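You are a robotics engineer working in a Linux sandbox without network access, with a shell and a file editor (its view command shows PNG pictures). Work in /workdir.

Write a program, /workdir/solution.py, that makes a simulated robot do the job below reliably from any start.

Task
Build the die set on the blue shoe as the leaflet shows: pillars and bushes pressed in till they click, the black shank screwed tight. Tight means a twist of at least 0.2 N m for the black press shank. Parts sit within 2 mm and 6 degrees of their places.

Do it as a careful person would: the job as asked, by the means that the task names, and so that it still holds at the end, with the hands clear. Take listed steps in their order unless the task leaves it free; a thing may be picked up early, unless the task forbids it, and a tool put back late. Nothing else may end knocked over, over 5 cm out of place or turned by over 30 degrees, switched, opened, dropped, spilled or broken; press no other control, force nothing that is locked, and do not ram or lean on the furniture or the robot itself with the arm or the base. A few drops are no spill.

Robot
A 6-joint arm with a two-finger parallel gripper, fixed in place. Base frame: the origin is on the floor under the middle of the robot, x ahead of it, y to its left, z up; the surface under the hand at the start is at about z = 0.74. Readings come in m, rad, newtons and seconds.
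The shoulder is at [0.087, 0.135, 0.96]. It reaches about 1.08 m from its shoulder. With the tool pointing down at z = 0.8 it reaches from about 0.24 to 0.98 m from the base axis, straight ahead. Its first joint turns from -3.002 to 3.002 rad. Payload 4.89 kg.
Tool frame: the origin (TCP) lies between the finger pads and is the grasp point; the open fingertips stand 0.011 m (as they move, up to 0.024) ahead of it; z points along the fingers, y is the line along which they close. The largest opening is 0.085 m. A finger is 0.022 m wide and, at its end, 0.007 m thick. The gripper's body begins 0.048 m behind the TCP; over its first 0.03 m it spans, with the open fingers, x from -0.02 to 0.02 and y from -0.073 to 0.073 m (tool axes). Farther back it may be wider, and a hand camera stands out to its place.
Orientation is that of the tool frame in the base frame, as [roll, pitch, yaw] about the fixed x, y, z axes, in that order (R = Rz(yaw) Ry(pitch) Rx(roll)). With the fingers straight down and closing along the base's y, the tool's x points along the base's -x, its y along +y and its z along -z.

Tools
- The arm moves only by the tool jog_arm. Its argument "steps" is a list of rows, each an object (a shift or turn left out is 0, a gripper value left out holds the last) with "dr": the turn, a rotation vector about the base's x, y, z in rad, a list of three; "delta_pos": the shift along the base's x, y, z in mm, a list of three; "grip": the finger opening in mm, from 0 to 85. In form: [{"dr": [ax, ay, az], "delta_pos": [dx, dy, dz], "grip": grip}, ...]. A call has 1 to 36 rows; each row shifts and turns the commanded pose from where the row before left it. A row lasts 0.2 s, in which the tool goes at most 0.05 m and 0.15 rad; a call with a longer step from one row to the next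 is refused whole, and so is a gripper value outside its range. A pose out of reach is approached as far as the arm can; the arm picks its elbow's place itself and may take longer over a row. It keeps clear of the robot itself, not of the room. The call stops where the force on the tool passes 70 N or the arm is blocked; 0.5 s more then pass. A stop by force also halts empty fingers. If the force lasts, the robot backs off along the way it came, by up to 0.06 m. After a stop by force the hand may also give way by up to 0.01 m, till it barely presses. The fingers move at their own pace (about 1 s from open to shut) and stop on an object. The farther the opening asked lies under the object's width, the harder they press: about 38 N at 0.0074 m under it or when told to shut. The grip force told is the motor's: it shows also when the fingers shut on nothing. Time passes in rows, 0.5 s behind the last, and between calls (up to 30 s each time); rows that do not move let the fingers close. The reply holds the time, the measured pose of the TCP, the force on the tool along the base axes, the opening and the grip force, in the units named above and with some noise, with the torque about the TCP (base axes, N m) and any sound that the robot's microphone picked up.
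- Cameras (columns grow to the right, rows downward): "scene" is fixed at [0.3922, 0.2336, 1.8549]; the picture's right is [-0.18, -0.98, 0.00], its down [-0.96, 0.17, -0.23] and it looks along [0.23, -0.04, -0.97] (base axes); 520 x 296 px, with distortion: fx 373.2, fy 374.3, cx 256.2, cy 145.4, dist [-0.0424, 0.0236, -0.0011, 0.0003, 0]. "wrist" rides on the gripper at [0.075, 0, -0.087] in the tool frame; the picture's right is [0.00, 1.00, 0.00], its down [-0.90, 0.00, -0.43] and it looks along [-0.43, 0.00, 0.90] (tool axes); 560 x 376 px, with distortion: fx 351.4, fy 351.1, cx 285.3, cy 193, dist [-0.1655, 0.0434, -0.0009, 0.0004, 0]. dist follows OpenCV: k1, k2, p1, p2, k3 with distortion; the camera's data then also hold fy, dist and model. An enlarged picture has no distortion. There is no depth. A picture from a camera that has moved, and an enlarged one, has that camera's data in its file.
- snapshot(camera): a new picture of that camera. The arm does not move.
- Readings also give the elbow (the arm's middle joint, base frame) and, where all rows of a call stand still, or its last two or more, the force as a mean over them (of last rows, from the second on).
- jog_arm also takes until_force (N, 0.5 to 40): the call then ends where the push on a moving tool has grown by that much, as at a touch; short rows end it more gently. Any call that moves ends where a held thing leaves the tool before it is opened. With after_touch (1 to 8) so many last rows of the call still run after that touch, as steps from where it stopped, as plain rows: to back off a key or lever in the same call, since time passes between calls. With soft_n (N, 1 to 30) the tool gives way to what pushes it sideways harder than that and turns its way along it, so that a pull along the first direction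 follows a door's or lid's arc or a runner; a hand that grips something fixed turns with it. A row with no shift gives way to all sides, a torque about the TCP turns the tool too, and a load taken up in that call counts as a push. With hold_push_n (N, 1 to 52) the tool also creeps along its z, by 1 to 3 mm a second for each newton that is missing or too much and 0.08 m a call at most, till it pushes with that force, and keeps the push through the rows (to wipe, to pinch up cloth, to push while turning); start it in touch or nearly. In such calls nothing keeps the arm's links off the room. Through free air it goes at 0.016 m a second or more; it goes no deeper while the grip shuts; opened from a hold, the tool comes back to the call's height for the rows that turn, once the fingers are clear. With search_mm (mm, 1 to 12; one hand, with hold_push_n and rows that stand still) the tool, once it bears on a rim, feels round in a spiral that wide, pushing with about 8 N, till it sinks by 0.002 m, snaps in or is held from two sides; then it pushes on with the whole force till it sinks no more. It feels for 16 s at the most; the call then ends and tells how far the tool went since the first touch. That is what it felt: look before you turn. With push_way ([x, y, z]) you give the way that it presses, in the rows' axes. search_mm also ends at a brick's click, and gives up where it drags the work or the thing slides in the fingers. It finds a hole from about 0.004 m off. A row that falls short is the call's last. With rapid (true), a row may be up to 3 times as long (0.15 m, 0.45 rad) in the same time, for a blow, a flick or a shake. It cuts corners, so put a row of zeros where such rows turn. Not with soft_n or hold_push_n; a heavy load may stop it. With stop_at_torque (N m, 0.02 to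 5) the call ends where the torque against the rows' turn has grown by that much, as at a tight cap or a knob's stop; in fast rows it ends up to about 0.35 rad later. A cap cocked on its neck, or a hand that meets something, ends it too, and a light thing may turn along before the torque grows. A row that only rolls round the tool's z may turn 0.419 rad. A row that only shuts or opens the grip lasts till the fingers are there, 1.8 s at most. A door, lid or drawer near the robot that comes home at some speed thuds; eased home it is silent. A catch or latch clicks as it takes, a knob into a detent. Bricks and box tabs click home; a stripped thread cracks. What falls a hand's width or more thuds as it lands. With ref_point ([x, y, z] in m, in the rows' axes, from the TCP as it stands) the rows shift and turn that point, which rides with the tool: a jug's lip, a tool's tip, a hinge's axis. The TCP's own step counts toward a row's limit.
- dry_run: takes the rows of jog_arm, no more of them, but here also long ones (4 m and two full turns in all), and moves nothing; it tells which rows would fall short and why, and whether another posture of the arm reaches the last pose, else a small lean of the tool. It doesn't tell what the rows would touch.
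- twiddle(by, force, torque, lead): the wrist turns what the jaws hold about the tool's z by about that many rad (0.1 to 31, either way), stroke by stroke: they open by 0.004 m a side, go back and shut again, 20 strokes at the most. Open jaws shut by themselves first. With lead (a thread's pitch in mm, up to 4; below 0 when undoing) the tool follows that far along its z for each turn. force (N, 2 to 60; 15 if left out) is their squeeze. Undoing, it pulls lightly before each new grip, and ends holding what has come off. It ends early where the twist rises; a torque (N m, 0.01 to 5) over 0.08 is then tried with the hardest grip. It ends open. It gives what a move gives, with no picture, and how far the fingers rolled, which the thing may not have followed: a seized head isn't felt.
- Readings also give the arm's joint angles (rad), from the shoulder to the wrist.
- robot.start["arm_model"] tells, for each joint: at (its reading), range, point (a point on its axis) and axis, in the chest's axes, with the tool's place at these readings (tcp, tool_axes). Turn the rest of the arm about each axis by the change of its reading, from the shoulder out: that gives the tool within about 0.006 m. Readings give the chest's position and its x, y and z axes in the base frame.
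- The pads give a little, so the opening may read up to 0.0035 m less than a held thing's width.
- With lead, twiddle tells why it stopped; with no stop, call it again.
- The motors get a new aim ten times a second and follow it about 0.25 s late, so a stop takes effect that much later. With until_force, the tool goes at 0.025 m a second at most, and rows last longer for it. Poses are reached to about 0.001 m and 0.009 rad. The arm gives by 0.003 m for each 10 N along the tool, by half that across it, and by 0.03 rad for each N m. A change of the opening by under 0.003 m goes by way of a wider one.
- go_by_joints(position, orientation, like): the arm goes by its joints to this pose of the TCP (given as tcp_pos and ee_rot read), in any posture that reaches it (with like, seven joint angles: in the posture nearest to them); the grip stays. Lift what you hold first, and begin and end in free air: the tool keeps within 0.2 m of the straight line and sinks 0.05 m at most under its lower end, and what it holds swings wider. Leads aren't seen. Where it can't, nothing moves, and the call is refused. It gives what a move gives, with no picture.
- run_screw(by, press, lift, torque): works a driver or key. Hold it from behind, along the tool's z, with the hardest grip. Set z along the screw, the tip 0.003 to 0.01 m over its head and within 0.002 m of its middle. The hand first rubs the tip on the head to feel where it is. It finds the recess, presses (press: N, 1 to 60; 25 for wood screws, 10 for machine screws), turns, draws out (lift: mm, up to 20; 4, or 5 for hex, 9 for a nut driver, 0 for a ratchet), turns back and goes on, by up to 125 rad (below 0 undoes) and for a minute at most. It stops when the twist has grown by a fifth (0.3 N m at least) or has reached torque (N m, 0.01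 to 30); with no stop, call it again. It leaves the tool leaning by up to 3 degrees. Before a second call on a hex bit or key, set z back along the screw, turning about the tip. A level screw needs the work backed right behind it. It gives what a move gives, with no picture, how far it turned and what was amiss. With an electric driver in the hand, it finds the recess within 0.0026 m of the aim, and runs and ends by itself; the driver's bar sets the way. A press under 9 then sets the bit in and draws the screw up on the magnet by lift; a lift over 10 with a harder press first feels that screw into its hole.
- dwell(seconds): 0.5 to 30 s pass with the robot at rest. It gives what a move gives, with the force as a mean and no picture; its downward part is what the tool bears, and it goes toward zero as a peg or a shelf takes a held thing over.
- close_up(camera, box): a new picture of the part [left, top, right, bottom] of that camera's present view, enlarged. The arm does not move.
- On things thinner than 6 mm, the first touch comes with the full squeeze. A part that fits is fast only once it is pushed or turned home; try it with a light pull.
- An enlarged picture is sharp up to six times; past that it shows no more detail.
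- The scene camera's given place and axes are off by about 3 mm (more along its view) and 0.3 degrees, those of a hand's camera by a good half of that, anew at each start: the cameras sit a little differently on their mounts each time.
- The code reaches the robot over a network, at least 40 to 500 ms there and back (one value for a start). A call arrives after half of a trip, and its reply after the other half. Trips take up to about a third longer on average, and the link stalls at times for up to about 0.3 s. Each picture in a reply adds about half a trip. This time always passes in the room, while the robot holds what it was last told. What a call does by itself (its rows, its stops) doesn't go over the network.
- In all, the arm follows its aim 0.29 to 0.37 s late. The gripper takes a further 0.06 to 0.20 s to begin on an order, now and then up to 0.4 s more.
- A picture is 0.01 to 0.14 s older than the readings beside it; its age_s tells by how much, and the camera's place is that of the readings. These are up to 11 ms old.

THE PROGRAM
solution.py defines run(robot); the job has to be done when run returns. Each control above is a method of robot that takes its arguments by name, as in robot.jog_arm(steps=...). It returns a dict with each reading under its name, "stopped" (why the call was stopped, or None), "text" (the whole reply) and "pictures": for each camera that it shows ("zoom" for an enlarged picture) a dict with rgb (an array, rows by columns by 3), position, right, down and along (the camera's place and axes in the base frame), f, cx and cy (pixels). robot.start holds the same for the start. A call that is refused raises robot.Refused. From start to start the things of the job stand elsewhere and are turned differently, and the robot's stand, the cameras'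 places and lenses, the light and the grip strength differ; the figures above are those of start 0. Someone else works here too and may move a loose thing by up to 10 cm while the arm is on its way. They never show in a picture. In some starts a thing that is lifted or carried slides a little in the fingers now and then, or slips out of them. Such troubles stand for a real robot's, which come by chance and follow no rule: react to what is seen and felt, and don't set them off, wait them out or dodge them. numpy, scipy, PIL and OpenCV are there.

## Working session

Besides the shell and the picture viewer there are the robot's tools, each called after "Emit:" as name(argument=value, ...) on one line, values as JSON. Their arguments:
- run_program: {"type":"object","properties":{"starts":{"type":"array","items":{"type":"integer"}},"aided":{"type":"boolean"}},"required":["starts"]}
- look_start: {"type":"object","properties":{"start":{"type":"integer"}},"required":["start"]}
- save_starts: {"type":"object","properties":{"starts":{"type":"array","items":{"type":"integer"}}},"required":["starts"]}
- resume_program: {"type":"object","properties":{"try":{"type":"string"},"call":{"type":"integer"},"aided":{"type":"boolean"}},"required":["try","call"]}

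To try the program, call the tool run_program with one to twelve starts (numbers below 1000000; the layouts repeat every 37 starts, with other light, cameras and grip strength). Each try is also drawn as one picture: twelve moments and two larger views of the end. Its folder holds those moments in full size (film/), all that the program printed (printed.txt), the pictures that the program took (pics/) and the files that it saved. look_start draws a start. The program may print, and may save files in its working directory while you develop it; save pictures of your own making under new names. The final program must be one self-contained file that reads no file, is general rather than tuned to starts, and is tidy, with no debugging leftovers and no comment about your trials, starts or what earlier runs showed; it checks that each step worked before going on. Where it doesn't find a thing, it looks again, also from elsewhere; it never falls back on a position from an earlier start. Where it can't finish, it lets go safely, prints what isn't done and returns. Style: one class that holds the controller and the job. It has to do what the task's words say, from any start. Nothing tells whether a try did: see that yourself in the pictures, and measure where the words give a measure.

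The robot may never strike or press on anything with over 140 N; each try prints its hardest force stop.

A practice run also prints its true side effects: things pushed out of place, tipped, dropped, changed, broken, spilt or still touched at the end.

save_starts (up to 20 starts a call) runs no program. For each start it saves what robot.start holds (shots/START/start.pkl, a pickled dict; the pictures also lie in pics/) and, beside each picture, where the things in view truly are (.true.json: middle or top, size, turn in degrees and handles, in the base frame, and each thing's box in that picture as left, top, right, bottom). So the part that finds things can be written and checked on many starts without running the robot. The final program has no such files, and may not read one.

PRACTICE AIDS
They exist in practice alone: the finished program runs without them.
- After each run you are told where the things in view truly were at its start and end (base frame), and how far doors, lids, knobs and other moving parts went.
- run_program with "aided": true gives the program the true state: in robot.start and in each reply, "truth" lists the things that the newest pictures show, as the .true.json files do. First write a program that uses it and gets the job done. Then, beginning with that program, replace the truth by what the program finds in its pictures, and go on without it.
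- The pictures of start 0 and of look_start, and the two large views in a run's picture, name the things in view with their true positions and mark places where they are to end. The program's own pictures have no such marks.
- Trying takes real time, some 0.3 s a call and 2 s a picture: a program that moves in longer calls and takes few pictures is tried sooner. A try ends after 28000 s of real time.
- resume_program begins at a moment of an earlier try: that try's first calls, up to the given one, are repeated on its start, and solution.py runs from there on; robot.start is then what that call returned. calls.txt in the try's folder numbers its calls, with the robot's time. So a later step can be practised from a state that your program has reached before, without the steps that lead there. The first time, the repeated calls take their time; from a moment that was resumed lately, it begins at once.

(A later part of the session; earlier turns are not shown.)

```bash
cd /workdir && ls && cat mk && wc -l src/*.py && cat src/a_head.py src/b_models.py
```

```text
__pycache__
dev.py
ed.py
lg
lib0.py
mk
mos.py
mount0.npy
off.py
old
pics
runs
shots
solution.py
src
start0
t1.py
t2.py
t3.py
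t4.py
t5.py
t6.py
t7.py
t8.py
t9.py
v
vis.py
#!/bin/bash
cd /workdir; cat src/{a_head,b_models,c_geom,d_class,e_survey,f_job,y_debug,z_tail}.py > solution.py; python3 -m py_compile solution.py && python3 -m pyflakes solution.py 2>/dev/null; wc -l solution.py
    23 src/a_head.py
    52 src/b_models.py
   354 src/c_geom.py
   438 src/d_class.py
   310 src/e_survey.py
   526 src/f_job.py
    27 src/x_collect.py
   125 src/x_exp.py
    48 src/y_debug.py
     4 src/z_tail.py
  1907 total
"""Builds the die set on the blue shoe, in the order of its leaflet.

Parts are found by matching edge models to the hand camera's pictures, measured again before each
grasp and in the fingers, seated by feel and checked by eye. Lengths are in metres unless marked mm.
"""
import re
from collections import Counter
from contextlib import suppress
from functools import cache
from itertools import islice, product
from types import SimpleNamespace as Record

import cv2
import numpy as np
from scipy.ndimage import minimum_filter1d
from scipy.spatial.transform import Rotation

MM = 0.001
UP = np.array([0.0, 0.0, 1.0])
TABLE = 0.74
STILL = {'delta_pos': [0, 0, 0]}
BLOCKED = 100.0


# Shapes in mm, each standing on z = 0. A turned part has an outline of (radius, z) corners and the
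# rims of its bore; a plate has a size, a corner radius and holes (x, y, radius, chamfer).
PILLAR_HOLES = ((-66, 0), (66, 0))
DOWEL_HOLES = ((-34, -14), (34, 14))
PUNCH_HOLES = ((-14, 0), (14, 0))
SHAPES = {
    'pillar': dict(outline=((7, 0), (8, 1), (8, 111), (7, 112))),
    'dowel': dict(outline=((4.2, 0), (5, 0.8), (5, 43.2), (4.2, 44))),
    'insert': dict(outline=((7.1, 0), (8, 0.9), (8, 13.1), (7.1, 14)), bore=(4.2, 0.6)),
    'spring': dict(outline=((15.9, 0), (15.9, 48)), bore=(8.6, 0)),
    'bush': dict(outline=((10, 0), (11, 1), (11, 17), (14.5, 17), (14.5, 25.8), (13.9, 26.4)), bore=(8.3, 0.6)),
    'punch': dict(outline=((3.5, 0), (4, 0.5), (4, 43), (6.4, 43), (6.4, 49.6), (6, 50))),
    'shank': dict(outline=((4, 0), (4, 9.5), (22, 9.5), (22, 14.3), (21, 15.3), (12.5, 15.3), (12.5, 51.5),
                           (10.7, 53.3))),
    'shoe': dict(size=(180, 90, 22), corner=6, holes=[(*p, 8.2, 1) for p in PILLAR_HOLES]
                 + [(*p, 5.2, 0.9) for p in DOWEL_HOLES] + [(*p, 5, 0.9) for p in PUNCH_HOLES]),
    'die': dict(size=(90, 50, 14), corner=3, holes=[(*p, 5.4, 1) for p in DOWEL_HOLES]
                + [(*p, 8.3, 0.9) for p in PUNCH_HOLES]),
    'stripper': dict(size=(90, 50, 12), corner=3, holes=[(*p, 5.4, 1) for p in DOWEL_HOLES]
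                     + [(*p, 4.4, 0.9) for p in PUNCH_HOLES]),
    'top': dict(size=(172, 50, 18), corner=6, holes=[(*p, 11.2, 1) for p in PILLAR_HOLES]
                + [(*p, 6.8, 0.6) for p in PUNCH_HOLES] + [(0, 0, 4, 0.9)]),
    'rack': dict(size=(190, 60, 28), corner=3, holes=[]),
    'block': dict(size=(160, 60, 28), corner=3, holes=[]),
}
PLATES = tuple(kind for kind, shape in SHAPES.items() if 'size' in shape)
REVERSIBLE = ('pillar', 'dowel', 'insert', 'spring')
STANDS = ('rack', 'block')
RACKED = ('pillar', 'dowel', 'punch')

# The leaflet's steps. In mm: the height of the seated part's foot on its carrier, how far it travels
# from the rim to there, the height of the face that the fingers must stay above, the part's width
# between the fingers, and the height above its foot at which their tips hold it.
STEPS = {kind: Record(carrier=carrier, spots=spots, clicks=kind in ('pillar', 'bush'), **{
    name: size * MM for name, size in zip(('level', 'entry', 'face', 'width', 'hold'), sizes)})
    for kind, carrier, spots, *sizes in (
        ('pillar', 'shoe', PILLAR_HOLES, 4, 18, 22, 16, 82),
        ('dowel', 'shoe', DOWEL_HOLES, 10, 12, 22, 10, 24),
        ('die', 'shoe', ((0, 0),), 22, 32, 22, 50, 3),
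        ('insert', 'shoe', PUNCH_HOLES, 22, 14, 36, 16, 5.5),
        ('stripper', 'shoe', ((0, 0),), 36, 18, 22, 50, 3),
        ('spring', 'shoe', PILLAR_HOLES, 22, 94, 22, 32, 28),
        ('bush', 'top', PILLAR_HOLES, 1.8, 16.2, 18, 29, 16),
        ('top', 'shoe', ((0, 0),), 72, 44, 22, 50, 3),
        ('punch', 'top', PUNCH_HOLES, -32, 50, 18, 13, 38),
        ('shank', 'top', ((0, 0),), 8.5, 9.5, 18, 25, 26))}
PITCH_MM = 1.25
TIGHT = 0.2

# The stretch of bench that is searched: its corner, the size of a cell, and the cells along x and y.
CORNER, CELL, CELLS = np.array([0.32, -0.76]), 1.5 * MM, (560, 960)
```

```bash
cd /workdir && cat src/c_geom.py
```

```text
def cells_of(points):
    """The indices of the bench's cells under points."""
    return tuple(np.clip((points[..., :2] - CORNER) / CELL, 0, np.subtract(CELLS, 1)).astype(int).T)


def turn(vector):
    return Rotation.from_rotvec(vector).as_matrix()


def turn_of(matrix):
    return Rotation.from_matrix(matrix).as_rotvec()


def unit(vectors):
    return vectors / np.maximum(np.linalg.norm(vectors, axis=-1, keepdims=True), 1e-12)


def pose(position=(0, 0, 0), rotation=np.eye(3)):
    matrix = np.eye(4)
    matrix[:3, :3], matrix[:3, 3] = rotation, position
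    return matrix


def upright(x, y, z, yaw=0.0):
    return pose((x, y, z), turn(UP * yaw))


def inverse(frame):
    return pose(-frame[:3, 3] @ frame[:3, :3], frame[:3, :3].T)


def raised(frame, rise):
    return pose(UP * rise) @ frame


def backed(tool, distance):
    return tool @ pose(-UP * distance)


def angle_between(first, second):
    return np.arccos(np.clip((np.sum(first[:3, :3] * second[:3, :3]) - 1) / 2, -1, 1))


def wrap(angle, period=2 * np.pi):
    return (angle + period / 2) % period - period / 2


def yaw_of(frame):
    return np.arctan2(frame[1, 0], frame[0, 0])


def apply(frame, points):
    return np.asarray(points, float) @ frame[:3, :3].T + frame[:3, 3]


@cache
def solids(kind):
    """A shape as cylinders (radius, None, z0, z1) and boxes (half length, half width, z0, z1)."""
    shape = SHAPES[kind]
    if kind in PLATES:
        length, width, height = np.array(shape['size']) * MM
        return [(length / 2, width / 2, 0.0, height)]
    corners = np.array(shape['outline']) * MM
    return [(max(a[0], b[0]), None, a[1], b[1]) for a, b in zip(corners, corners[1:]) if b[1] > a[1]]


def height_of(kind):
    return max(solid[3] for solid in solids(kind))


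def radius_of(kind):
    return max(np.hypot(solid[0], solid[1] or 0) for solid in solids(kind))


def reach_of(kind):
    """The distance from a shape's middle to its farthest corner."""
    return np.hypot(radius_of(kind), height_of(kind) / 2)


def middle_of(kind, frame):
    return apply(frame, UP * height_of(kind) / 2)


def skin(pieces, spacing):
    """Points on the surfaces of solids."""
    found = []
    for a, b, z0, z1 in pieces:
        halves = np.array([a, b or a, (z1 - z0) / 2])
        grid = np.array(list(product(*[np.linspace(-1, 1, 2 * int(np.ceil(half / spacing)) + 1) for half in halves])))
        grid = grid[np.abs(grid).max(1) == 1]
        if b is None:
            grid[:, :2] = unit(grid[:, :2]) * np.abs(grid[:, :2]).max(1, keepdims=True)
        found.append(grid * halves + UP * (z0 + z1) / 2)
    return np.vstack(found)


@cache
def skin_of(kind):
    return skin(solids(kind), 9 * MM)


def rests(kind):
    """The rotations in which a shape can rest on a level surface, the upright one first."""
    if kind in PLATES:
        return [np.eye(3)]
    volumes, middles = np.array([(a * a * (z1 - z0), (z0 + z1) / 2) for a, _, z0, z1 in solids(kind)]).T
    radius, z = np.array(SHAPES[kind]['outline']).T * MM
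    tilts = np.radians(np.arange(0, 180.1, 0.5))
    heights = (np.outer(np.sin(tilts), radius) - np.outer(np.cos(tilts), z - np.average(middles, weights=volumes))).max(1)
    stable = (heights <= minimum_filter1d(heights, 9)) & ((tilts < 1.6) | (kind not in REVERSIBLE))
    return [turn((0, tilt, 0)) for tilt in tilts[stable]]


def leanings(kind, step):
    """Rotations, about a step apart, in which a shape may lean on something."""
    if kind not in PLATES:
        return [turn((0, tilt, 0)) for tilt in np.arange(step, np.pi / 2 if kind in REVERSIBLE else np.pi, step)]
    return [turn((*tilt, 0)) for tilt in product(1.5 * step * np.arange(-4, 5), repeat=2)
            if 0 < np.hypot(*tilt) < 0.025 / reach_of(kind)]


def headings(kind, rotation, step):
    """The turns about the vertical, about a step apart, that make a shape in this rotation look different."""
    span = np.pi if kind in PLATES or kind in REVERSIBLE and abs(rotation[2, 2]) < 0.01 else 2 * np.pi
    swing = 1.0 if kind in PLATES else np.hypot(*rotation[:2, 2])
    return np.linspace(0, span, int(span * swing / step) + 1, endpoint=False)


def laid(kind, rotation, spot=(0, 0), floor=0.0, yaw=0.0):
    """The frame of a shape in this rotation whose middle is over a spot and whose lowest point is on a floor."""
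    frame = pose(rotation=turn(UP * yaw) @ rotation) @ pose(-UP * height_of(kind) / 2)
    return pose((*spot[:2], floor - apply(frame, skin_of(kind))[:, 2].min())) @ frame


def distance_to(bodies, points):
    """Signed distance of each point from the nearest of the bodies, given as (frame, solids)."""
    nearest = np.full(points.shape[:-1], 1.0)
    for frame, pieces in bodies:
        x, y, z = np.moveaxis((points - frame[:3, 3]) @ frame[:3, :3], -1, 0)
        for a, b, z0, z1 in pieces:
            gaps = [np.hypot(x, y) - a] if b is None else [np.abs(x) - a, np.abs(y) - b]
            gaps = np.array(gaps + [np.maximum(z0 - z, z - z1)])
            nearest = np.minimum(nearest, np.linalg.norm(np.maximum(gaps, 0), axis=0) + np.minimum(gaps.max(0), 0))
    return nearest


def hidden(bodies, points, eye, grow):
    """Which of the points the bodies, widened by grow, hide from the eye."""
    result = np.zeros(len(points), bool)
    for frame, pieces in bodies:
        start = (points - frame[:3, 3]) @ frame[:3, :3]
        way = (eye - points) @ frame[:3, :3] + 1e-12
        for a, b, z0, z1 in pieces:
            if z1 - z0 <= -2 * grow:
                continue
            slabs = [(2, z0 - grow, z1 + grow)]
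            enter, leave = np.zeros(len(points)), np.ones(len(points))
            if b is None:
                square = (way[:, :2] ** 2).sum(1)
                middle = -(start[:, :2] * way[:, :2]).sum(1) / square
                half = middle ** 2 - ((start[:, :2] ** 2).sum(1) - (a + grow) ** 2) / square
                half = np.sqrt(np.maximum(half, 0))
                enter, leave = np.maximum(enter, middle - half), np.minimum(leave, middle + half)
            else:
                slabs += [(0, -a - grow, a + grow), (1, -b - grow, b + grow)]
            for axis, low, high in slabs:
                ends = (np.array([[low], [high]]) - start[:, axis]) / way[:, axis]
                enter, leave = np.maximum(enter, ends.min(0)), np.minimum(leave, ends.max(0))
            result |= leave > enter
    return result


def ring(x, y, z, radius, spacing):
    """Points, tangents and outward normals of a level circle."""
    angles = np.linspace(0, 2 * np.pi, max(12, int(2 * np.pi * radius / spacing)), endpoint=False)
    outward = np.c_[np.cos(angles), np.sin(angles), 0 * angles]
    return (x, y, z) + radius * outward, np.cross(UP, outward), outward


def border(half_length, half_width, z, corner, spacing):
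    """Points, tangents and outward normals along the straight sides of a level rectangle."""
    points, normals = [], []
    for axis, across, along in ((0, half_length, half_width), (1, half_width, half_length)):
        for side in (-1, 1):
            steps = np.linspace(corner - along, along - corner, max(3, int(2 * (along - corner) / spacing)))
            normal = np.eye(3)[axis] * side
            points.append(normal * across + np.outer(steps, np.eye(3)[1 - axis]) + UP * z)
            normals.append(np.tile(normal, (len(steps), 1)))
    normals = np.vstack(normals)
    return np.vstack(points), np.cross(UP, normals), normals


def edges(kind, eye, spacing, fine):
    """Points and tangents of the edges that a shape shows to an eye in its own frame.

    Only a fine model tells the two edges of a chamfer apart.
    """
    shape, height, found = SHAPES[kind], height_of(kind), []

    def add(points, tangents, *normals):
        facing = np.max([(unit(eye - points) * normal).sum(1) for normal in normals], axis=0) > 0.03
        found.append((points[facing], tangents[facing]))

    if kind in PLATES:
        half_length, half_width, _, _ = solids(kind)[0]
        for z, face in ((height, UP), (0.0, -UP)):
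            points, tangents, outward = border(half_length, half_width, z, shape['corner'] * MM, 2 * spacing)
            add(points, tangents, outward, face)
        holes = np.array(shape['holes']).reshape(-1, 4) * MM
    else:
        corners = np.array(((0, 0), *shape['outline'], (0, shape['outline'][-1][1]))) * MM
        for before, (radius, z), after in zip(corners, corners[1:], corners[2:]):
            sides = np.array([(radius, z) - before, after - (radius, z)])
            if not fine and np.linalg.norm(sides, axis=1).min() < 1.6 * MM and abs(sides[:, 0]).min() > 0:
                continue
            points, tangents, outward = ring(0, 0, z, radius, spacing)
            add(points, tangents, *[outward * dz - UP * dr for dr, dz in unit(sides)])
            if sides[1, 0] == 0 and np.hypot(*eye[:2]) > 1.3 * radius:
                levels = np.arange(z + spacing / 2, after[1], spacing)
                for sign in (-1, 1):
                    angle = np.arctan2(eye[1], eye[0]) + sign * np.arccos(radius / np.hypot(*eye[:2]))
                    line = radius * np.array([np.cos(angle), np.sin(angle), 0]) + np.outer(levels, UP)
                    found.append((line, np.tile(UP, (len(line), 1))))
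        holes = np.array([(0, 0, *shape['bore'])] if 'bore' in shape else []).reshape(-1, 4) * MM
    points, tangents = (np.vstack(column) for column in zip(*found))
    shown = ~hidden([(np.eye(4), solids(kind))], points, eye, -0.4 * MM)
    found = [(points[shown], tangents[shown])]
    for x, y, radius, chamfer in holes:
        for z, face in ((height, UP), (0.0, -UP)):
            add(*ring(x, y, z, radius + (chamfer if fine else chamfer / 2), spacing)[:2], face)
            if fine and chamfer:
                points, tangents, outward = ring(x, y, z - face[2] * chamfer, radius, spacing)
                add(points, tangents, np.where(((eye - points) @ face > 0)[:, None], unit(face - outward), 0))
    return tuple(np.vstack(column) for column in zip(*found))


def thin_edges(image, blur):
    """Strength (0 to 1) and normal angle of the colour edges of an image, one pixel wide."""
    smooth = cv2.GaussianBlur(image, (0, 0), blur)
    gx, gy = (cv2.Sobel(smooth, cv2.CV_32F, *order, scale=1 / 8) for order in ((1, 0), (0, 1)))
    xx, yy, xy = (gx * gx).mean(2), (gy * gy).mean(2), (gx * gy).mean(2)
    size = np.sqrt((xx + yy + np.hypot(xx - yy, 2 * xy)) / 2)
    angle = np.arctan2(2 * xy, xx - yy) / 2
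    v, u = np.indices(size.shape, dtype=np.float32)
    for sign in (-1, 1):
        beside = cv2.remap(size, u + sign * np.cos(angle), v + sign * np.sin(angle), cv2.INTER_LINEAR)
        u_peak = size >= beside if sign < 0 else u_peak & (size > beside)
    return np.where(u_peak, edge_strength(size), 0).astype(np.float32), angle


def edge_strength(slope):
    return slope ** 2 / (slope ** 2 + 0.025 ** 2)


def edge_channels(strength, angle, slack):
    """For each of eight normal directions, how well an edge within slack pixels fits it."""
    channels = []
    for k in range(8):
        layer = strength * np.clip((np.cos(2 * angle - k * np.pi / 4) - 0.55) / 0.35, 0, 1).astype(np.float32)
        spread = layer
        for radius in range(1, int(2 * slack) + 1):
            disc = cv2.getStructuringElement(cv2.MORPH_ELLIPSE, (2 * radius + 1,) * 2)
            spread = np.maximum(spread, cv2.dilate(layer, disc) * np.float32(np.exp(-0.5 * (radius / slack) ** 2)))
        channels.append(spread)
    return (np.array(channels) * 255).astype(np.uint8)


def channel_of(normals):
    return np.round(np.arctan2(normals[:, 1], normals[:, 0]) / (np.pi / 8)).astype(int) % 8


def cheapest(options, surcharge):
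    """Of (cost, option) pairs, the option whose cost plus surcharge is least, and that sum."""
    best, least = None, BLOCKED
    for cost, option in sorted(options, key=lambda pair: pair[0]):
        if cost >= least - 0.05:
            break
        total = cost + surcharge(option)
        if total < least:
            best, least = option, total
    return best, least


def tool_rotation(yaw, lean=0.0):
    """Fingers down and leaning towards the heading yaw, with the camera on the side they lean from."""
    return turn(UP * yaw) @ turn((0, -lean, 0)) @ np.diag([-1.0, 1.0, -1.0])


def tilt_of(tool):
    return np.arccos(np.clip(-tool[2, 2], -1, 1))


def fingertip(opening):
    """How far the fingertips stand ahead of the tool's origin."""
    return np.interp(opening / MM, (0, 16, 30, 50, 70, 85), (23.9, 24.2, 23.5, 20.8, 16.2, 11)) * MM


def lowest_tip(tool, opening):
    return tool[2, 3] + tool[2, 2] * fingertip(opening) - abs(tool[2, 0]) * 11 * MM


def hand_bodies(tool, opening):
    """The hand as boxes and cylinders: ten of the fingers, then its body, its camera and the wrist."""
    tip, half, boxes = fingertip(opening) / MM, opening / MM / 2, []
    for side in (-1, 1):
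        boxes += [(0, side * (half + 3.5), 11, 3.5, tip - 38, tip), (0, side * (half + 10), 8, 3.5, tip - 38, tip - 6),
                  (0, side * (half + 8), 19.5, 8, -60, tip - 38), (0, side * (half + 22), 14, 10, -70, tip - 42),
                  (0, side * 48, 14, 20, -100, -58)]
    boxes += [(0, 0, 20, 30, -110, -48), (80, 0, 16, 14, -124, -90), (52, 0, 16, 6, -135, -108),
              (-42, 0, 13, 16, -126, -88)]
    bodies = [(tool @ pose((x * MM, y * MM, 0)), [tuple(np.array(box) * MM)]) for x, y, *box in boxes]
    return bodies + [(tool, [(39 * MM, None, -200 * MM, -105 * MM), (50 * MM, None, -300 * MM, -190 * MM)])]


@cache
def hand_points(opening_mm):
    """Points on the hand in the tool's frame, densest on the fingertips, and a margin for each."""
    points, margins = [], []
    for index, (frame, pieces) in enumerate(hand_bodies(np.eye(4), opening_mm * MM)):
        spacing, margin = (6, 0) if index in (0, 1, 5, 6) else (12, 2) if index < 14 else (25, 5)
        points.append(apply(frame, skin(pieces, spacing * MM)))
        margins += [margin * MM] * len(points[-1])
    return np.vstack(points), np.array(margins)


@cache
def grip_zone(kind):
    """The stretch of a turned part's axis along which it is as wide as the fingers take it."""
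    return np.percentile([solid[2:] for solid in solids(kind) if abs(2 * solid[0] - STEPS[kind].width) < MM], (0, 100))


def in_fingers(kind, x, z, pitch):
    """The frame, in the tool's, of a part whose holding point lies at x, z between the pads."""
    return pose((x, 0, z), tool_rotation(0, pitch).T) @ pose(-UP * STEPS[kind].hold)


def holds(kind, pitch, up=None):
    """Ways, with costs, to have a part between the pads at a pitch. For a part that doesn't stand, up is the
    vertical in the tool's x and z. A leaning fingertip takes the part near its lower corner, which has to stay high.
    """
    step, axis = STEPS[kind], -np.array([np.sin(pitch), np.cos(pitch)])
    corner = np.array([np.clip(-15 * (axis if up is None else up)[0], -7, 7) * MM, fingertip(step.width)])
    if kind in PLATES:
        sunk = corner - axis * (11 * MM - abs(corner[0])) * abs(axis[0])
        found = [(0.05 * abs(shift), sunk + shift * MM * axis[::-1] * (-1, 1)) for shift in (0, -12, 12, -24, 24)]
    elif up is None:
        found = [(0.25 * abs(x), corner + (x * MM, 0)) for x in (0, -5, 5) if abs(corner[0] + x * MM) < 8 * MM]
    else:
        found = [(0.2 * (10 - depth) + 3 * abs(share - 0.5),
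                  corner + depth * MM * up + (step.hold - np.interp(share, (0, 1), grip_zone(kind))) * axis)
                 for depth, share in product((10, 7, 4.5, 3, 1.5, 0.5), (0.5, 0.25, 0.75))]
    return [(cost, np.r_[place, pitch]) for cost, place in found]
```

```bash
cd /workdir && cat src/d_class.py
```

```text
class Setback(Exception):
    """A step did not work out; the message says what was seen or felt."""


class Impasse(Exception):
    """The job can't go on."""


class DieSetBuilder:
    """Holds the arm's controller, what is known of the bench, and the job.

    A part's frame is given in that of what carries it: the tool, another part or (carrier None) the
    room. It is None while the part's place isn't known; last is then where it went missing.
    """

    def __init__(self, robot):
        self.robot = robot
        self.clicks = self.pops = 0
        self.read(robot.start)
        self.aim = self.tool
        self.home = self.tool
        model = robot.start['arm_model']
        joints, axes = np.array(model['point']), np.array(model['axis'])
        links = np.linalg.norm(np.cross(np.diff(joints, axis=0), axes[1]), axis=1)
        self.arm = Record(base=joints[0] + robot.start['chest position'], offset=(joints[6] - joints[0]) @ axes[1],
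                          upper=links[2], fore=links[3], hand=(model['tcp'] - joints[5]) @ axes[6],
                          wrist=np.linalg.norm(np.cross(joints[6] - joints[5], axes[6])))
        self.mountings = []
        self.mount_error = np.zeros(6)
        self.lens = self.view_of(robot.start['pictures']['wrist'])
        kinds = ['shoe', *STANDS] + [kind for kind, step in STEPS.items() for _ in step.spots]
        self.parts = [Record(number=number, kind=kind, frame=None, carrier=None, last=None)
                      for number, kind in enumerate(kinds)]
        self.held = None
        self.clutter = np.zeros(CELLS)
        self.fixtures = None
        self.front = 0.6
        self.doubted = []
        self.fumbled = []
        self.surveys = 0
        self.calibrated = False

    # ---------------------------------------------------------------- what is where

    def root_of(self, part):
        return part if part.carrier is None else self.root_of(part.carrier)

    def family(self, part):
        """A part and all that has been seated on it."""
        return [part] + [member for other in self.parts if other.carrier is part for member in self.family(other)]

    def offset_of(self, member, part):
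        return np.eye(4) if member is part else self.offset_of(member.carrier, part) @ member.frame

    def frame_of(self, part):
        root = self.root_of(part)
        return (self.tool if root is self.held else np.eye(4)) @ root.frame @ self.offset_of(part, root)

    def resting(self):
        """The parts that are known to stand somewhere on the bench."""
        return [part for part in self.parts
                if self.root_of(part).frame is not None and self.root_of(part) is not self.held]

    def missing(self):
        return [part for part in self.parts if part.frame is None and part.kind not in STANDS]

    def lose(self, part):
        part.last = middle_of(part.kind, self.frame_of(part))
        part.frame, part.carrier = None, None
        self.held = None if part is self.held else self.held

    def points_of(self, part):
        return apply(self.frame_of(part), skin_of(part.kind))

    def bodies(self, parts):
        return [(self.frame_of(part), solids(part.kind)) for part in parts]

    def load(self, tool):
        """The kinds and frames of what the hand holds, were it at this pose."""
        return [(member.kind, tool @ self.held.frame @ self.offset_of(member, self.held))
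                for member in (self.family(self.held) if self.held else ())]

    # ---------------------------------------------------------------- moving

    def read(self, reply):
        self.reply = reply  #D
        self.tool = pose(reply['tcp_pos'], Rotation.from_euler('xyz', reply['ee_rot']).as_matrix())
        self.force = np.array(reply.get('mean force', reply['force']))
        self.opening = reply['opening']
        self.moment, self.grip_force = np.array(reply['moment']), reply['grip_force']
        heard = ' '.join(re.findall('heard:.*', reply['text']))
        self.clicks += 'snap' in heard or 'click' in heard
        self.pops += 'pop' in heard
        return reply

    def posture(self, tool):
        """The arm's heading for a pose of the tool, whether it gets there, and points along its last links."""
        arm = self.arm
        wrist = tool[:3, 3] - arm.hand * tool[:3, 2] - arm.base
        heading = np.arctan2(wrist[1], wrist[0]) - np.arcsin(min(1.0, arm.offset / np.hypot(*wrist[:2])))
        across = np.array([-np.sin(heading), np.cos(heading), 0])
        link = unit(np.cross(tool[:3, 2], across))
        joint = wrist - arm.wrist * link
        end = joint - arm.offset * across
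        stretch = np.linalg.norm(end)
        along = (arm.upper ** 2 - arm.fore ** 2 + stretch ** 2) / (2 * stretch)
        elbow = (end * along + np.cross(end, across) * np.sqrt(max(arm.upper ** 2 - along ** 2, 0))) / stretch
        spine = [np.linspace(*ends) for ends in ((wrist, joint, 4), (joint + 0.02 * across, end, 6), (end, elbow, 12))]
        roll = np.arctan2(tool[:3, 1] @ link, -tool[:3, 0] @ link)
        return Record(heading=heading, spine=np.vstack(spine) + arm.base,
                      reached=0.25 < stretch < arm.upper + arm.fore - 0.008 and abs(roll) < 2.88)

    def path(self, start, end, step):
        """Poses along the straight way from start to end, rolling the way that the last joint can."""
        yaws = []
        for tool in (start, end):
            heading = self.posture(tool).heading
            yaws.append(heading + wrap(np.arctan2(-tool[0, 1], tool[1, 1]) - heading))
        first, last = (turn(-UP * yaw) @ tool[:3, :3] for yaw, tool in zip(yaws, (start, end)))
        tilt, shift, roll = turn_of(last @ first.T), end[:3, 3] - start[:3, 3], yaws[1] - yaws[0]
        count = int(np.ceil(max(np.linalg.norm(shift) / step, (abs(roll) + np.linalg.norm(tilt)) / 0.145, 1)))
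        return [pose(start[:3, 3] + share * shift, turn(UP * (yaws[0] + share * roll)) @ turn(share * tilt) @ first)
                for share in np.arange(1, count + 1) / count]

    def jog(self, rows, **options):
        """Runs rows as they are. Where the call may have moved the aim, it is taken from the readings."""
        reply = self.read(self.robot.jog_arm(steps=rows, **options))
        if reply['stopped'] or 'hold_push_n' in options:
            self.aim = raised(self.tool, -self.force[2] * 0.3 * MM)
        return reply

    def glide(self, *goals, step=0.045, grip=None, rest=0, **options):
        """Moves through the goals in straight lines and tells whether it got there unhindered."""
        rows = []
        for goal in goals:
            for following in self.path(self.aim, goal, step):
                rows.append({'delta_pos': ((following[:3, 3] - self.aim[:3, 3]) / MM).tolist(),
                             'dr': turn_of(following[:3, :3] @ self.aim[:3, :3].T).tolist()})
                self.aim = following
        rows += [STILL] * rest
        if grip is not None:
            rows[0] = dict(rows[0], grip=grip / MM)
        return not any(self.jog(rows[k:k + 36], **options)['stopped'] for k in range(0, len(rows), 36))

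    def set_grip(self, opening):
        self.jog([{'grip': min(opening / MM, 85)}])

    def push_down(self, force, **options):
        self.jog([STILL] * 8, hold_push_n=force, push_way=[0, 0, -1], **options)

    def settle(self, goal, point=(0, 0, 0), within=0.35 * MM):
        """Corrects the aim till a point that rides with the tool is where it would be at the goal."""
        for _ in range(4):
            miss = apply(goal, point) - apply(self.tool, point)
            twist = turn_of(goal[:3, :3] @ self.tool[:3, :3].T)
            if np.hypot(*miss[:2]) < within and abs(miss[2]) < 0.8 * MM and np.linalg.norm(twist) < 0.006:
                break
            twist *= np.linalg.norm(twist) > 0.004
            shift = np.clip(miss - np.cross(twist, self.tool[:3, :3] @ point), -3 * MM, 3 * MM)
            self.glide(pose(self.aim[:3, 3] + 0.8 * shift, turn(0.8 * twist) @ self.aim[:3, :3]))

    def crowding(self, points, margins, scale, parts, target=None):
        """A cost for how near points come to the parts and to the clutter. It is BLOCKED where they touch
        the bench or a part; the target may be approached freely."""
        bottoms = points[:, 2] - margins - TABLE
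        cost = BLOCKED * (bottoms.min() < 0.7 * MM)
        for part in parts:
            frame = self.frame_of(part)
            extent = np.hypot(radius_of(part.kind), height_of(part.kind)) + 4 * scale
            near = ((points - frame[:3, 3]) ** 2).sum(1) < (extent + margins) ** 2
            if near.any():
                gap = (distance_to([(frame, solids(part.kind))], points[near]) - margins[near]).min()
                cost += BLOCKED * (gap < 0.7 * MM) + np.exp(-max(gap, 0) / scale) * (self.root_of(part) is not target)
        return cost + 10 * np.sqrt(np.mean(bottoms < self.clutter[cells_of(points)]))

    def hazard(self, tool, opening, scale=6 * MM, target=None, loaded=False):
        """The cost of having the arm at a pose, with what it holds if loaded."""
        posture = self.posture(tool)
        if not posture.reached:
            return BLOCKED
        points, margins = hand_points(round(opening / MM))
        cargo = [apply(frame, skin_of(kind)) for kind, frame in self.load(tool) if loaded]
        points = np.vstack([posture.spine, apply(tool, points), *cargo])
        margins = np.r_[np.full(len(posture.spine), 0.05), margins]
        return self.crowding(points, np.pad(margins, (0, len(points) - len(margins))), scale, self.resting(), target)

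    def lifted(self, tool, level, straight):
        """A pose taken straight up, or back along the fingers, till hand and load are this high over the bench."""
        points = [apply(tool, hand_points(0)[0])] + [apply(frame, skin_of(kind)) for kind, frame in self.load(tool)]
        rise = max(0.0, TABLE + level - np.vstack(points)[:, 2].min())
        return raised(tool, rise) if straight else backed(tool, -rise / tool[2, 2])

    def travel(self, goal, grip=None):
        """Goes to a pose by the lowest of several routes that keeps clear of things."""
        routes = [(0.0, [goal])] if np.linalg.norm(goal[:3, 3] - self.aim[:3, 3]) < 0.09 else []
        levels = (0.15, 0.2) if self.missing() else (0.04, 0.07, 0.1, 0.15, 0.2)
        for level, straight, inward in product(levels, (True, False), (False, True)):
            ends = [self.lifted(tool, level, straight) for tool in (self.aim, goal)]
            inner = [pose((min(0.0, 0.78 - tool[0, 3]), 0, 0)) @ tool for tool in ends if inward]
            if (straight or max(map(tilt_of, ends)) > 0.1) and (not inward or max(tool[0, 3] for tool in ends) > 0.8):
                routes.append((8 * level + 0.2 * inward + 0.1 * straight, [ends[0], *inner, ends[1], goal]))

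        def risk(route):
            poses = [tool for ends in zip([self.aim] + route, route) for tool in self.path(*ends, 0.025)]
            costs = [self.hazard(tool, max(self.opening, grip or 0), 10 * MM, loaded=True) for tool in poses[:-1]]
            return min(sum(min(cost, 30) for cost in costs), 80 + sum(costs) / 1000)
        route, cost = cheapest(routes, risk)
        self.note('travel', len(route), cost, quiet=cost < 4)  #D
        if not self.glide(*[tool for tool, before in zip(route, [None] + route)
                            if before is None or not np.allclose(tool, before)], grip=grip, rest=1):
            self.say('hindered')  #D
            self.check_grip()
            raise Setback('the arm was stopped on its way')

    # ---------------------------------------------------------------- seeing

    def view_of(self, picture):
        """A picture with its camera. The camera's place is steadier than one reading, so it sets the tool's."""
        axes = Rotation.from_matrix(np.c_[picture['right'], picture['down'], picture['along']]).as_matrix()
        frame = pose(picture['position'], axes)
        self.mountings.append(inverse(self.tool) @ frame)
        mean = np.mean(self.mountings, axis=0)
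        self.mounting = pose(mean[:3, 3], Rotation.from_matrix(mean[:3, :3]).as_matrix())
        self.tool = frame @ inverse(self.mounting)
        return Record(frame=frame, centre=np.array([picture['cx'], picture['cy']]), dist=picture.get('dist'),
                      focal=np.array([picture['f'], picture.get('fy', picture['f'])]),
                      rgb=picture['rgb'],  #D
                      image=np.log(picture['rgb'].astype(np.float32) + 25), size=np.array(picture['rgb'].shape[1::-1]),
                      fingers=hand_bodies(self.tool, self.opening)[:10], cache={}, known=0,
                      load=[(frame, solids(kind)) for kind, frame in self.load(self.tool)] if self.mountings[1:] else [])

    def camera(self, view):
        return view.frame @ pose(self.mount_error[:3], turn(self.mount_error[3:]))

    def project(self, view, points):
        camera = self.camera(view)
        local = (points - camera[:3, 3]) @ camera[:3, :3]
        flat = local[..., :2] / np.maximum(local[..., 2:], 1e-3)
        if view.dist is not None:
            k1, k2, p1, p2, k3 = view.dist
            x, y = flat[..., 0], flat[..., 1]
            r2 = np.minimum(x * x + y * y, 2)
            gain = 1 + r2 * (k1 + r2 * (k2 + r2 * k3))
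            flat = np.stack([x * gain + 2 * p1 * x * y + p2 * (r2 + 2 * x * x),
                             y * gain + p1 * (r2 + 2 * y * y) + 2 * p2 * x * y], -1)
        return flat * view.focal + view.centre

    def foresee(self, tool, points):
        """Where points would lie in the hand camera's picture."""
        self.lens.frame = tool @ self.mounting
        return self.project(self.lens, points)

    def look(self, points=None, margin=8 * MM):
        """A picture from the hand camera, enlarged round the points if any are given."""
        if points is not None:
            pixels = np.vstack([self.foresee(self.tool, points + margin * axis) for axis in (*np.eye(3), *-np.eye(3))])
            size = self.lens.size
            pixels = np.clip(pixels, 0, size)
            share = np.clip((np.ptp(pixels, axis=0) / size).max(), 1 / 5, 1)
            corner = np.clip((pixels.min(0) + pixels.max(0) - share * size) / 2, 0, (1 - share) * size)
            if share < 0.9:
                box = [*corner.tolist(), *(corner + share * size).tolist()]
                return self.view_of(self.robot.close_up(camera='wrist', box=box)['pictures']['zoom'])
        return self.view_of(self.robot.snapshot(camera='wrist')['pictures']['wrist'])

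    def sights(self, views, part, members=None):
        """Each member of a part's family in each view, with its place on the part and what may hide it."""
        family, found = self.family(part), []
        for view, member in product(views, members or family):
            others = self.bodies([other for other in self.resting() + family * (part is self.held) if other is not member])
            found.append(Record(view=view, kind=member.kind, offset=self.offset_of(member, part),
                                others=others + view.load * (part is not self.held)))
        return found

    def outline(self, sight, frame):
        """The edges that a sight should show: on the shape, in the picture, and their normals there."""
        view = sight.view
        eye = self.camera(view)[:3, 3]
        scale = np.linalg.norm(eye - apply(frame, UP * height_of(sight.kind))) / view.focal[0]
        local, tangents = edges(sight.kind, apply(inverse(frame), eye), max(4 * scale, 0.8 * MM), scale < 0.42 * MM)
        points = apply(frame, local)
        pixels = self.project(view, points)
        shown = (pixels > 3).all(1) & (pixels < view.size - 4).all(1)
        if shown.any():
            shown &= ~hidden(view.fingers, points, eye, 0.6 * MM)
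            shown &= ~hidden(sight.others, points + 1.5 * MM * unit(eye - points), eye, -0.3 * MM)
        along = unit(self.project(view, apply(frame, local + 1e-4 * tangents)) - pixels)
        return Record(local=local[shown], pixels=pixels[shown], normals=along[shown, ::-1] * (-1, 1), scale=scale)

    def edges_near(self, view, outline, reach):
        """Offsets and strengths of the picture's edges along the normals of an outline."""
        steps = np.arange(-reach - 1.5, reach + 1.6, 0.5)
        if 'smooth' not in view.cache:
            view.cache['smooth'] = cv2.GaussianBlur(view.image, (0, 0), 0.6)
        profile = 0
        for side in (-1.5, 0, 1.5):
            spots = outline.pixels + side * outline.normals[:, ::-1] * (1, -1)
            spots = (spots[:, None] + steps[:, None] * outline.normals[:, None]).astype(np.float32)
            profile = profile + cv2.remap(view.cache['smooth'], spots, None, cv2.INTER_LINEAR,
                                          borderMode=cv2.BORDER_REPLICATE) / 3
        slope = np.sqrt(((profile[:, 2:] - profile[:, :-2]) ** 2).mean(2))
        before, here, after = slope[:, :-2], slope[:, 1:-1], slope[:, 2:]
        peak = (here >= before) & (here > after)
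        offsets = steps[2:-2] + 0.25 * (before - after) / np.minimum(before - 2 * here + after, -1e-9) * peak
        return offsets, edge_strength(here) * peak

    def motions(self, sight, place, values, outline):
        """How the points of an outline move in the picture with each of the values that place a part."""
        return np.stack([self.project(sight.view, apply(place(values + axis * 1e-5) @ sight.offset, outline.local))
                         - outline.pixels for axis in np.eye(len(values))], -1) / 1e-5

    def search(self, sights, place, values, spans, slack):
        """The values within spans for which place(values) puts the most edges where the pictures have them,
        and a score for them. Where a view marks edges as known, they don't count."""
        grids = [np.arange(-round(span / step), round(span / step) + 1) * step for span, step in spans]
        trials = np.stack(np.meshgrid(*grids, indexing='ij')).reshape(len(grids), -1).astype(np.float32)
        total = -1e-3 * np.linalg.norm(trials, axis=0)
        for sight in sights:
            view, outline = sight.view, self.outline(sight, place(values) @ sight.offset)
            pixels = float(np.clip(round(2 * slack / outline.scale) / 2, 1, 4))
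            if pixels not in view.cache:
                strength, angle = thin_edges(view.image, 0.8)
                view.cache[pixels] = edge_channels(strength * (view.known == 0), angle, pixels)
            moves = self.motions(sight, place, values, outline).astype(np.float32)
            starts, channels = (outline.pixels[..., None] + 0.5).astype(np.float32), channel_of(outline.normals)
            for chunk in np.array_split(np.arange(len(moves)), len(moves) * len(total) // 200000 + 1):
                spots = np.clip((starts[chunk] + moves[chunk] @ trials).astype(np.int32), 0, view.size[:, None] - 1)
                total += view.cache[pixels][channels[chunk, None], spots[:, 1], spots[:, 0]].sum(0) / 255 - 0.3 * len(chunk)
        return values + trials[:, total.argmax()], total.max()

    def polish(self, sights, place, values, spread, widths=(2.5, 1.5, 1.0, 0.8)):
        """Refines values by least squares on the nearest edges. Gives them, and how well the edges match,
        less half of what chance would give."""
        first, prior, quality = values, np.diag(1 / np.square(spread)), 0.0
        for width in widths:
            rows = []
            for sight in sights:
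                outline = self.outline(sight, place(values) @ sight.offset)
                if len(outline.local):
                    rows.append((*self.edges_near(sight.view, outline, max(np.ceil(2.5 * width), 8)),
                                 (self.motions(sight, place, values, outline) * outline.normals[..., None]).sum(1)))
            if sum(len(row[0]) for row in rows) < 12:
                return values, 0.0
            offsets, strengths, motions = (np.vstack(column) for column in zip(*rows))
            change = np.zeros(len(values))
            for _ in range(6):
                miss = offsets - (motions @ change)[:, None]
                weights = strengths * np.exp(-0.5 * (miss / width) ** 2)
                support = weights.sum(1) + 1e-9
                trust = 0.2 * support / (support + 0.15)
                change = np.linalg.solve(motions.T @ (motions * trust[:, None]) + prior, prior @ (first - values)
                                         + motions.T @ (trust * (weights * offsets).sum(1) / support))
            values = values + change
            before, here, after = ((strengths * np.exp(-0.5 * ((miss - shift) / 1.2) ** 2)).max(1).mean()
                                   for shift in (-5, 0, 5))
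            quality = here - (before + after) / 4
        return values, quality

    def slider(self, part, frame):
        """Places a part by up to six values: shifts along x, y and z, and turns of its middle about z, y and x."""
        middle = middle_of(part.kind, frame)

        def place(values):
            values = np.concatenate([values, np.zeros(6 - len(values))])
            return pose(middle + values[:3], turn(values[:2:-1])) @ pose(-middle) @ frame
        return place

    def measure(self, part, views, play):
        """Measures a part that stands within play of where it is thought to be; gives its frame and quality."""
        frame, sights = self.frame_of(part), self.sights(views, part)
        swing = (part.kind in PLATES or abs(frame[2, 2]) < 0.99) / max(radius_of(part.kind), height_of(part.kind) / 2)
        place, values = self.slider(part, frame), np.zeros(4)
        for span, slack in ((play, max(play / 8, 0.5 * MM)), (1.2 * MM, 0.3 * MM)):
            spans = [(span, slack), (span, slack), (0, 1), (span * swing, slack * (swing or 1))]
            values = self.search(sights, place, values, spans, slack)[0]
        values, quality = self.polish(sights, place, values, (MM, MM, 1e-6, MM * swing + 1e-6))
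        self.note('measure', part.kind, values / MM, quality, views=views, sights=sights, frame=place(values))  #D
        return place(values), quality

    def viewpoint(self, target, distance, rotation):
        return pose(target - rotation @ apply(self.mounting, UP * distance), rotation)

    def top_edges(self, part):
        frame = self.frame_of(part)
        return self.plan_view(part, pose(rotation=frame[:3, :3]))[0] + frame[:3, 3]

    def go_to_see(self, points, handy=None, unlike=None):
        """Goes to a pose from which the points show well: the handy one if that will do, and on another side
        than the pose unlike."""
        points = points[::len(points) // 100 + 1]
        centre, size = points.mean(0), np.linalg.norm(np.ptp(points, axis=0))
        others, heading = self.bodies(self.resting()), np.arctan2(centre[1], centre[0])
        options = [] if handy is None else [(0.0, handy)]
        for yaw, lean, farther, aside in product(np.arange(-3, 4) * np.pi / 4, (0, 0.3, 0.6), (0, 0.06, 0.12),
                                                 (0, -0.4, 0.4) if self.held else (0,)):
            rotation, distance = tool_rotation(heading + yaw, lean), 0.19 + size / 4 + farther
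            tool = self.viewpoint(centre + aside * distance * rotation[:, 1], distance, rotation)
            detour = angle_between(tool, self.aim if handy is None else handy)
            options.append((0.4 + 0.15 * detour + lean + 5 * farther + abs(aside), tool))

        def drawback(tool):
            cost = self.hazard(tool, self.opening, 10 * MM, loaded=True)
            if cost < BLOCKED:
                pixels = self.foresee(tool, points)
                screens = hand_bodies(tool, self.opening)[:10] + [(at, solids(kind)) for kind, at in self.load(tool)]
                lost = hidden(others + screens, points, self.lens.frame[:3, 3], -0.5 * MM)
                cost += 8 * max(0, np.mean(lost | (pixels < 10).any(1) | (pixels > self.lens.size - 10).any(1)) - 0.3)
            return cost + 3 * (unlike is not None and angle_between(tool, unlike) < 0.6)
        tool = cheapest(options, drawback)[0]
        if tool is None:
            raise Setback(f'there is no place from which to look at {centre.round(2)}')
        self.travel(tool)

    def calibrate(self, shoe):
        """Finds how the hand camera sits on its mount from pictures of the shoe taken from several sides."""
        centre = apply(shoe.frame, UP * height_of('shoe'))
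        heading, views = np.arctan2(centre[1], centre[0]), []
        for yaw, lean, nearest in ((-1.5, 0, 0.22), (0, 0.4, 0.3), (0, -0.25, 0.24), (0, 0, 0.2), (1.5, 0, 0.22),
                                   (2.4, 0, 0.22)):
            rotation = tool_rotation(heading + yaw, lean)
            tool, cost = cheapest([(10 * farther, self.viewpoint(centre, nearest + farther, rotation))
                                   for farther in (0, 0.03, 0.06, 0.1)], lambda tool: self.hazard(tool, 0, 10 * MM))
            if cost < 2:
                self.travel(tool)
                views.append(self.look(self.points_of(shoe)))
        slide = self.slider(shoe, shoe.frame)

        def place(values):
            self.mount_error = values[4:]
            return slide(values[:4])
        sights = self.sights(views, shoe)
        values, quality = self.polish(sights, place, np.zeros(10), [3 * MM, 3 * MM, 1e-6, 0.02] + [3 * MM] * 3 + [0.005] * 3,
                                      (12, 10, 8, 6, 4, 3, 2, 1.5, 1, 0.8, 0.8))
        self.calibrated = len(views) >= 3 and quality > 0.4
        shoe.frame = place(values * self.calibrated)
        self.note('calibrated', values / MM, quality, shoe.frame[:3, 3] / MM, np.degrees(yaw_of(shoe.frame)), len(views), views=views, sights=sights, frame=shoe.frame)  #D
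```

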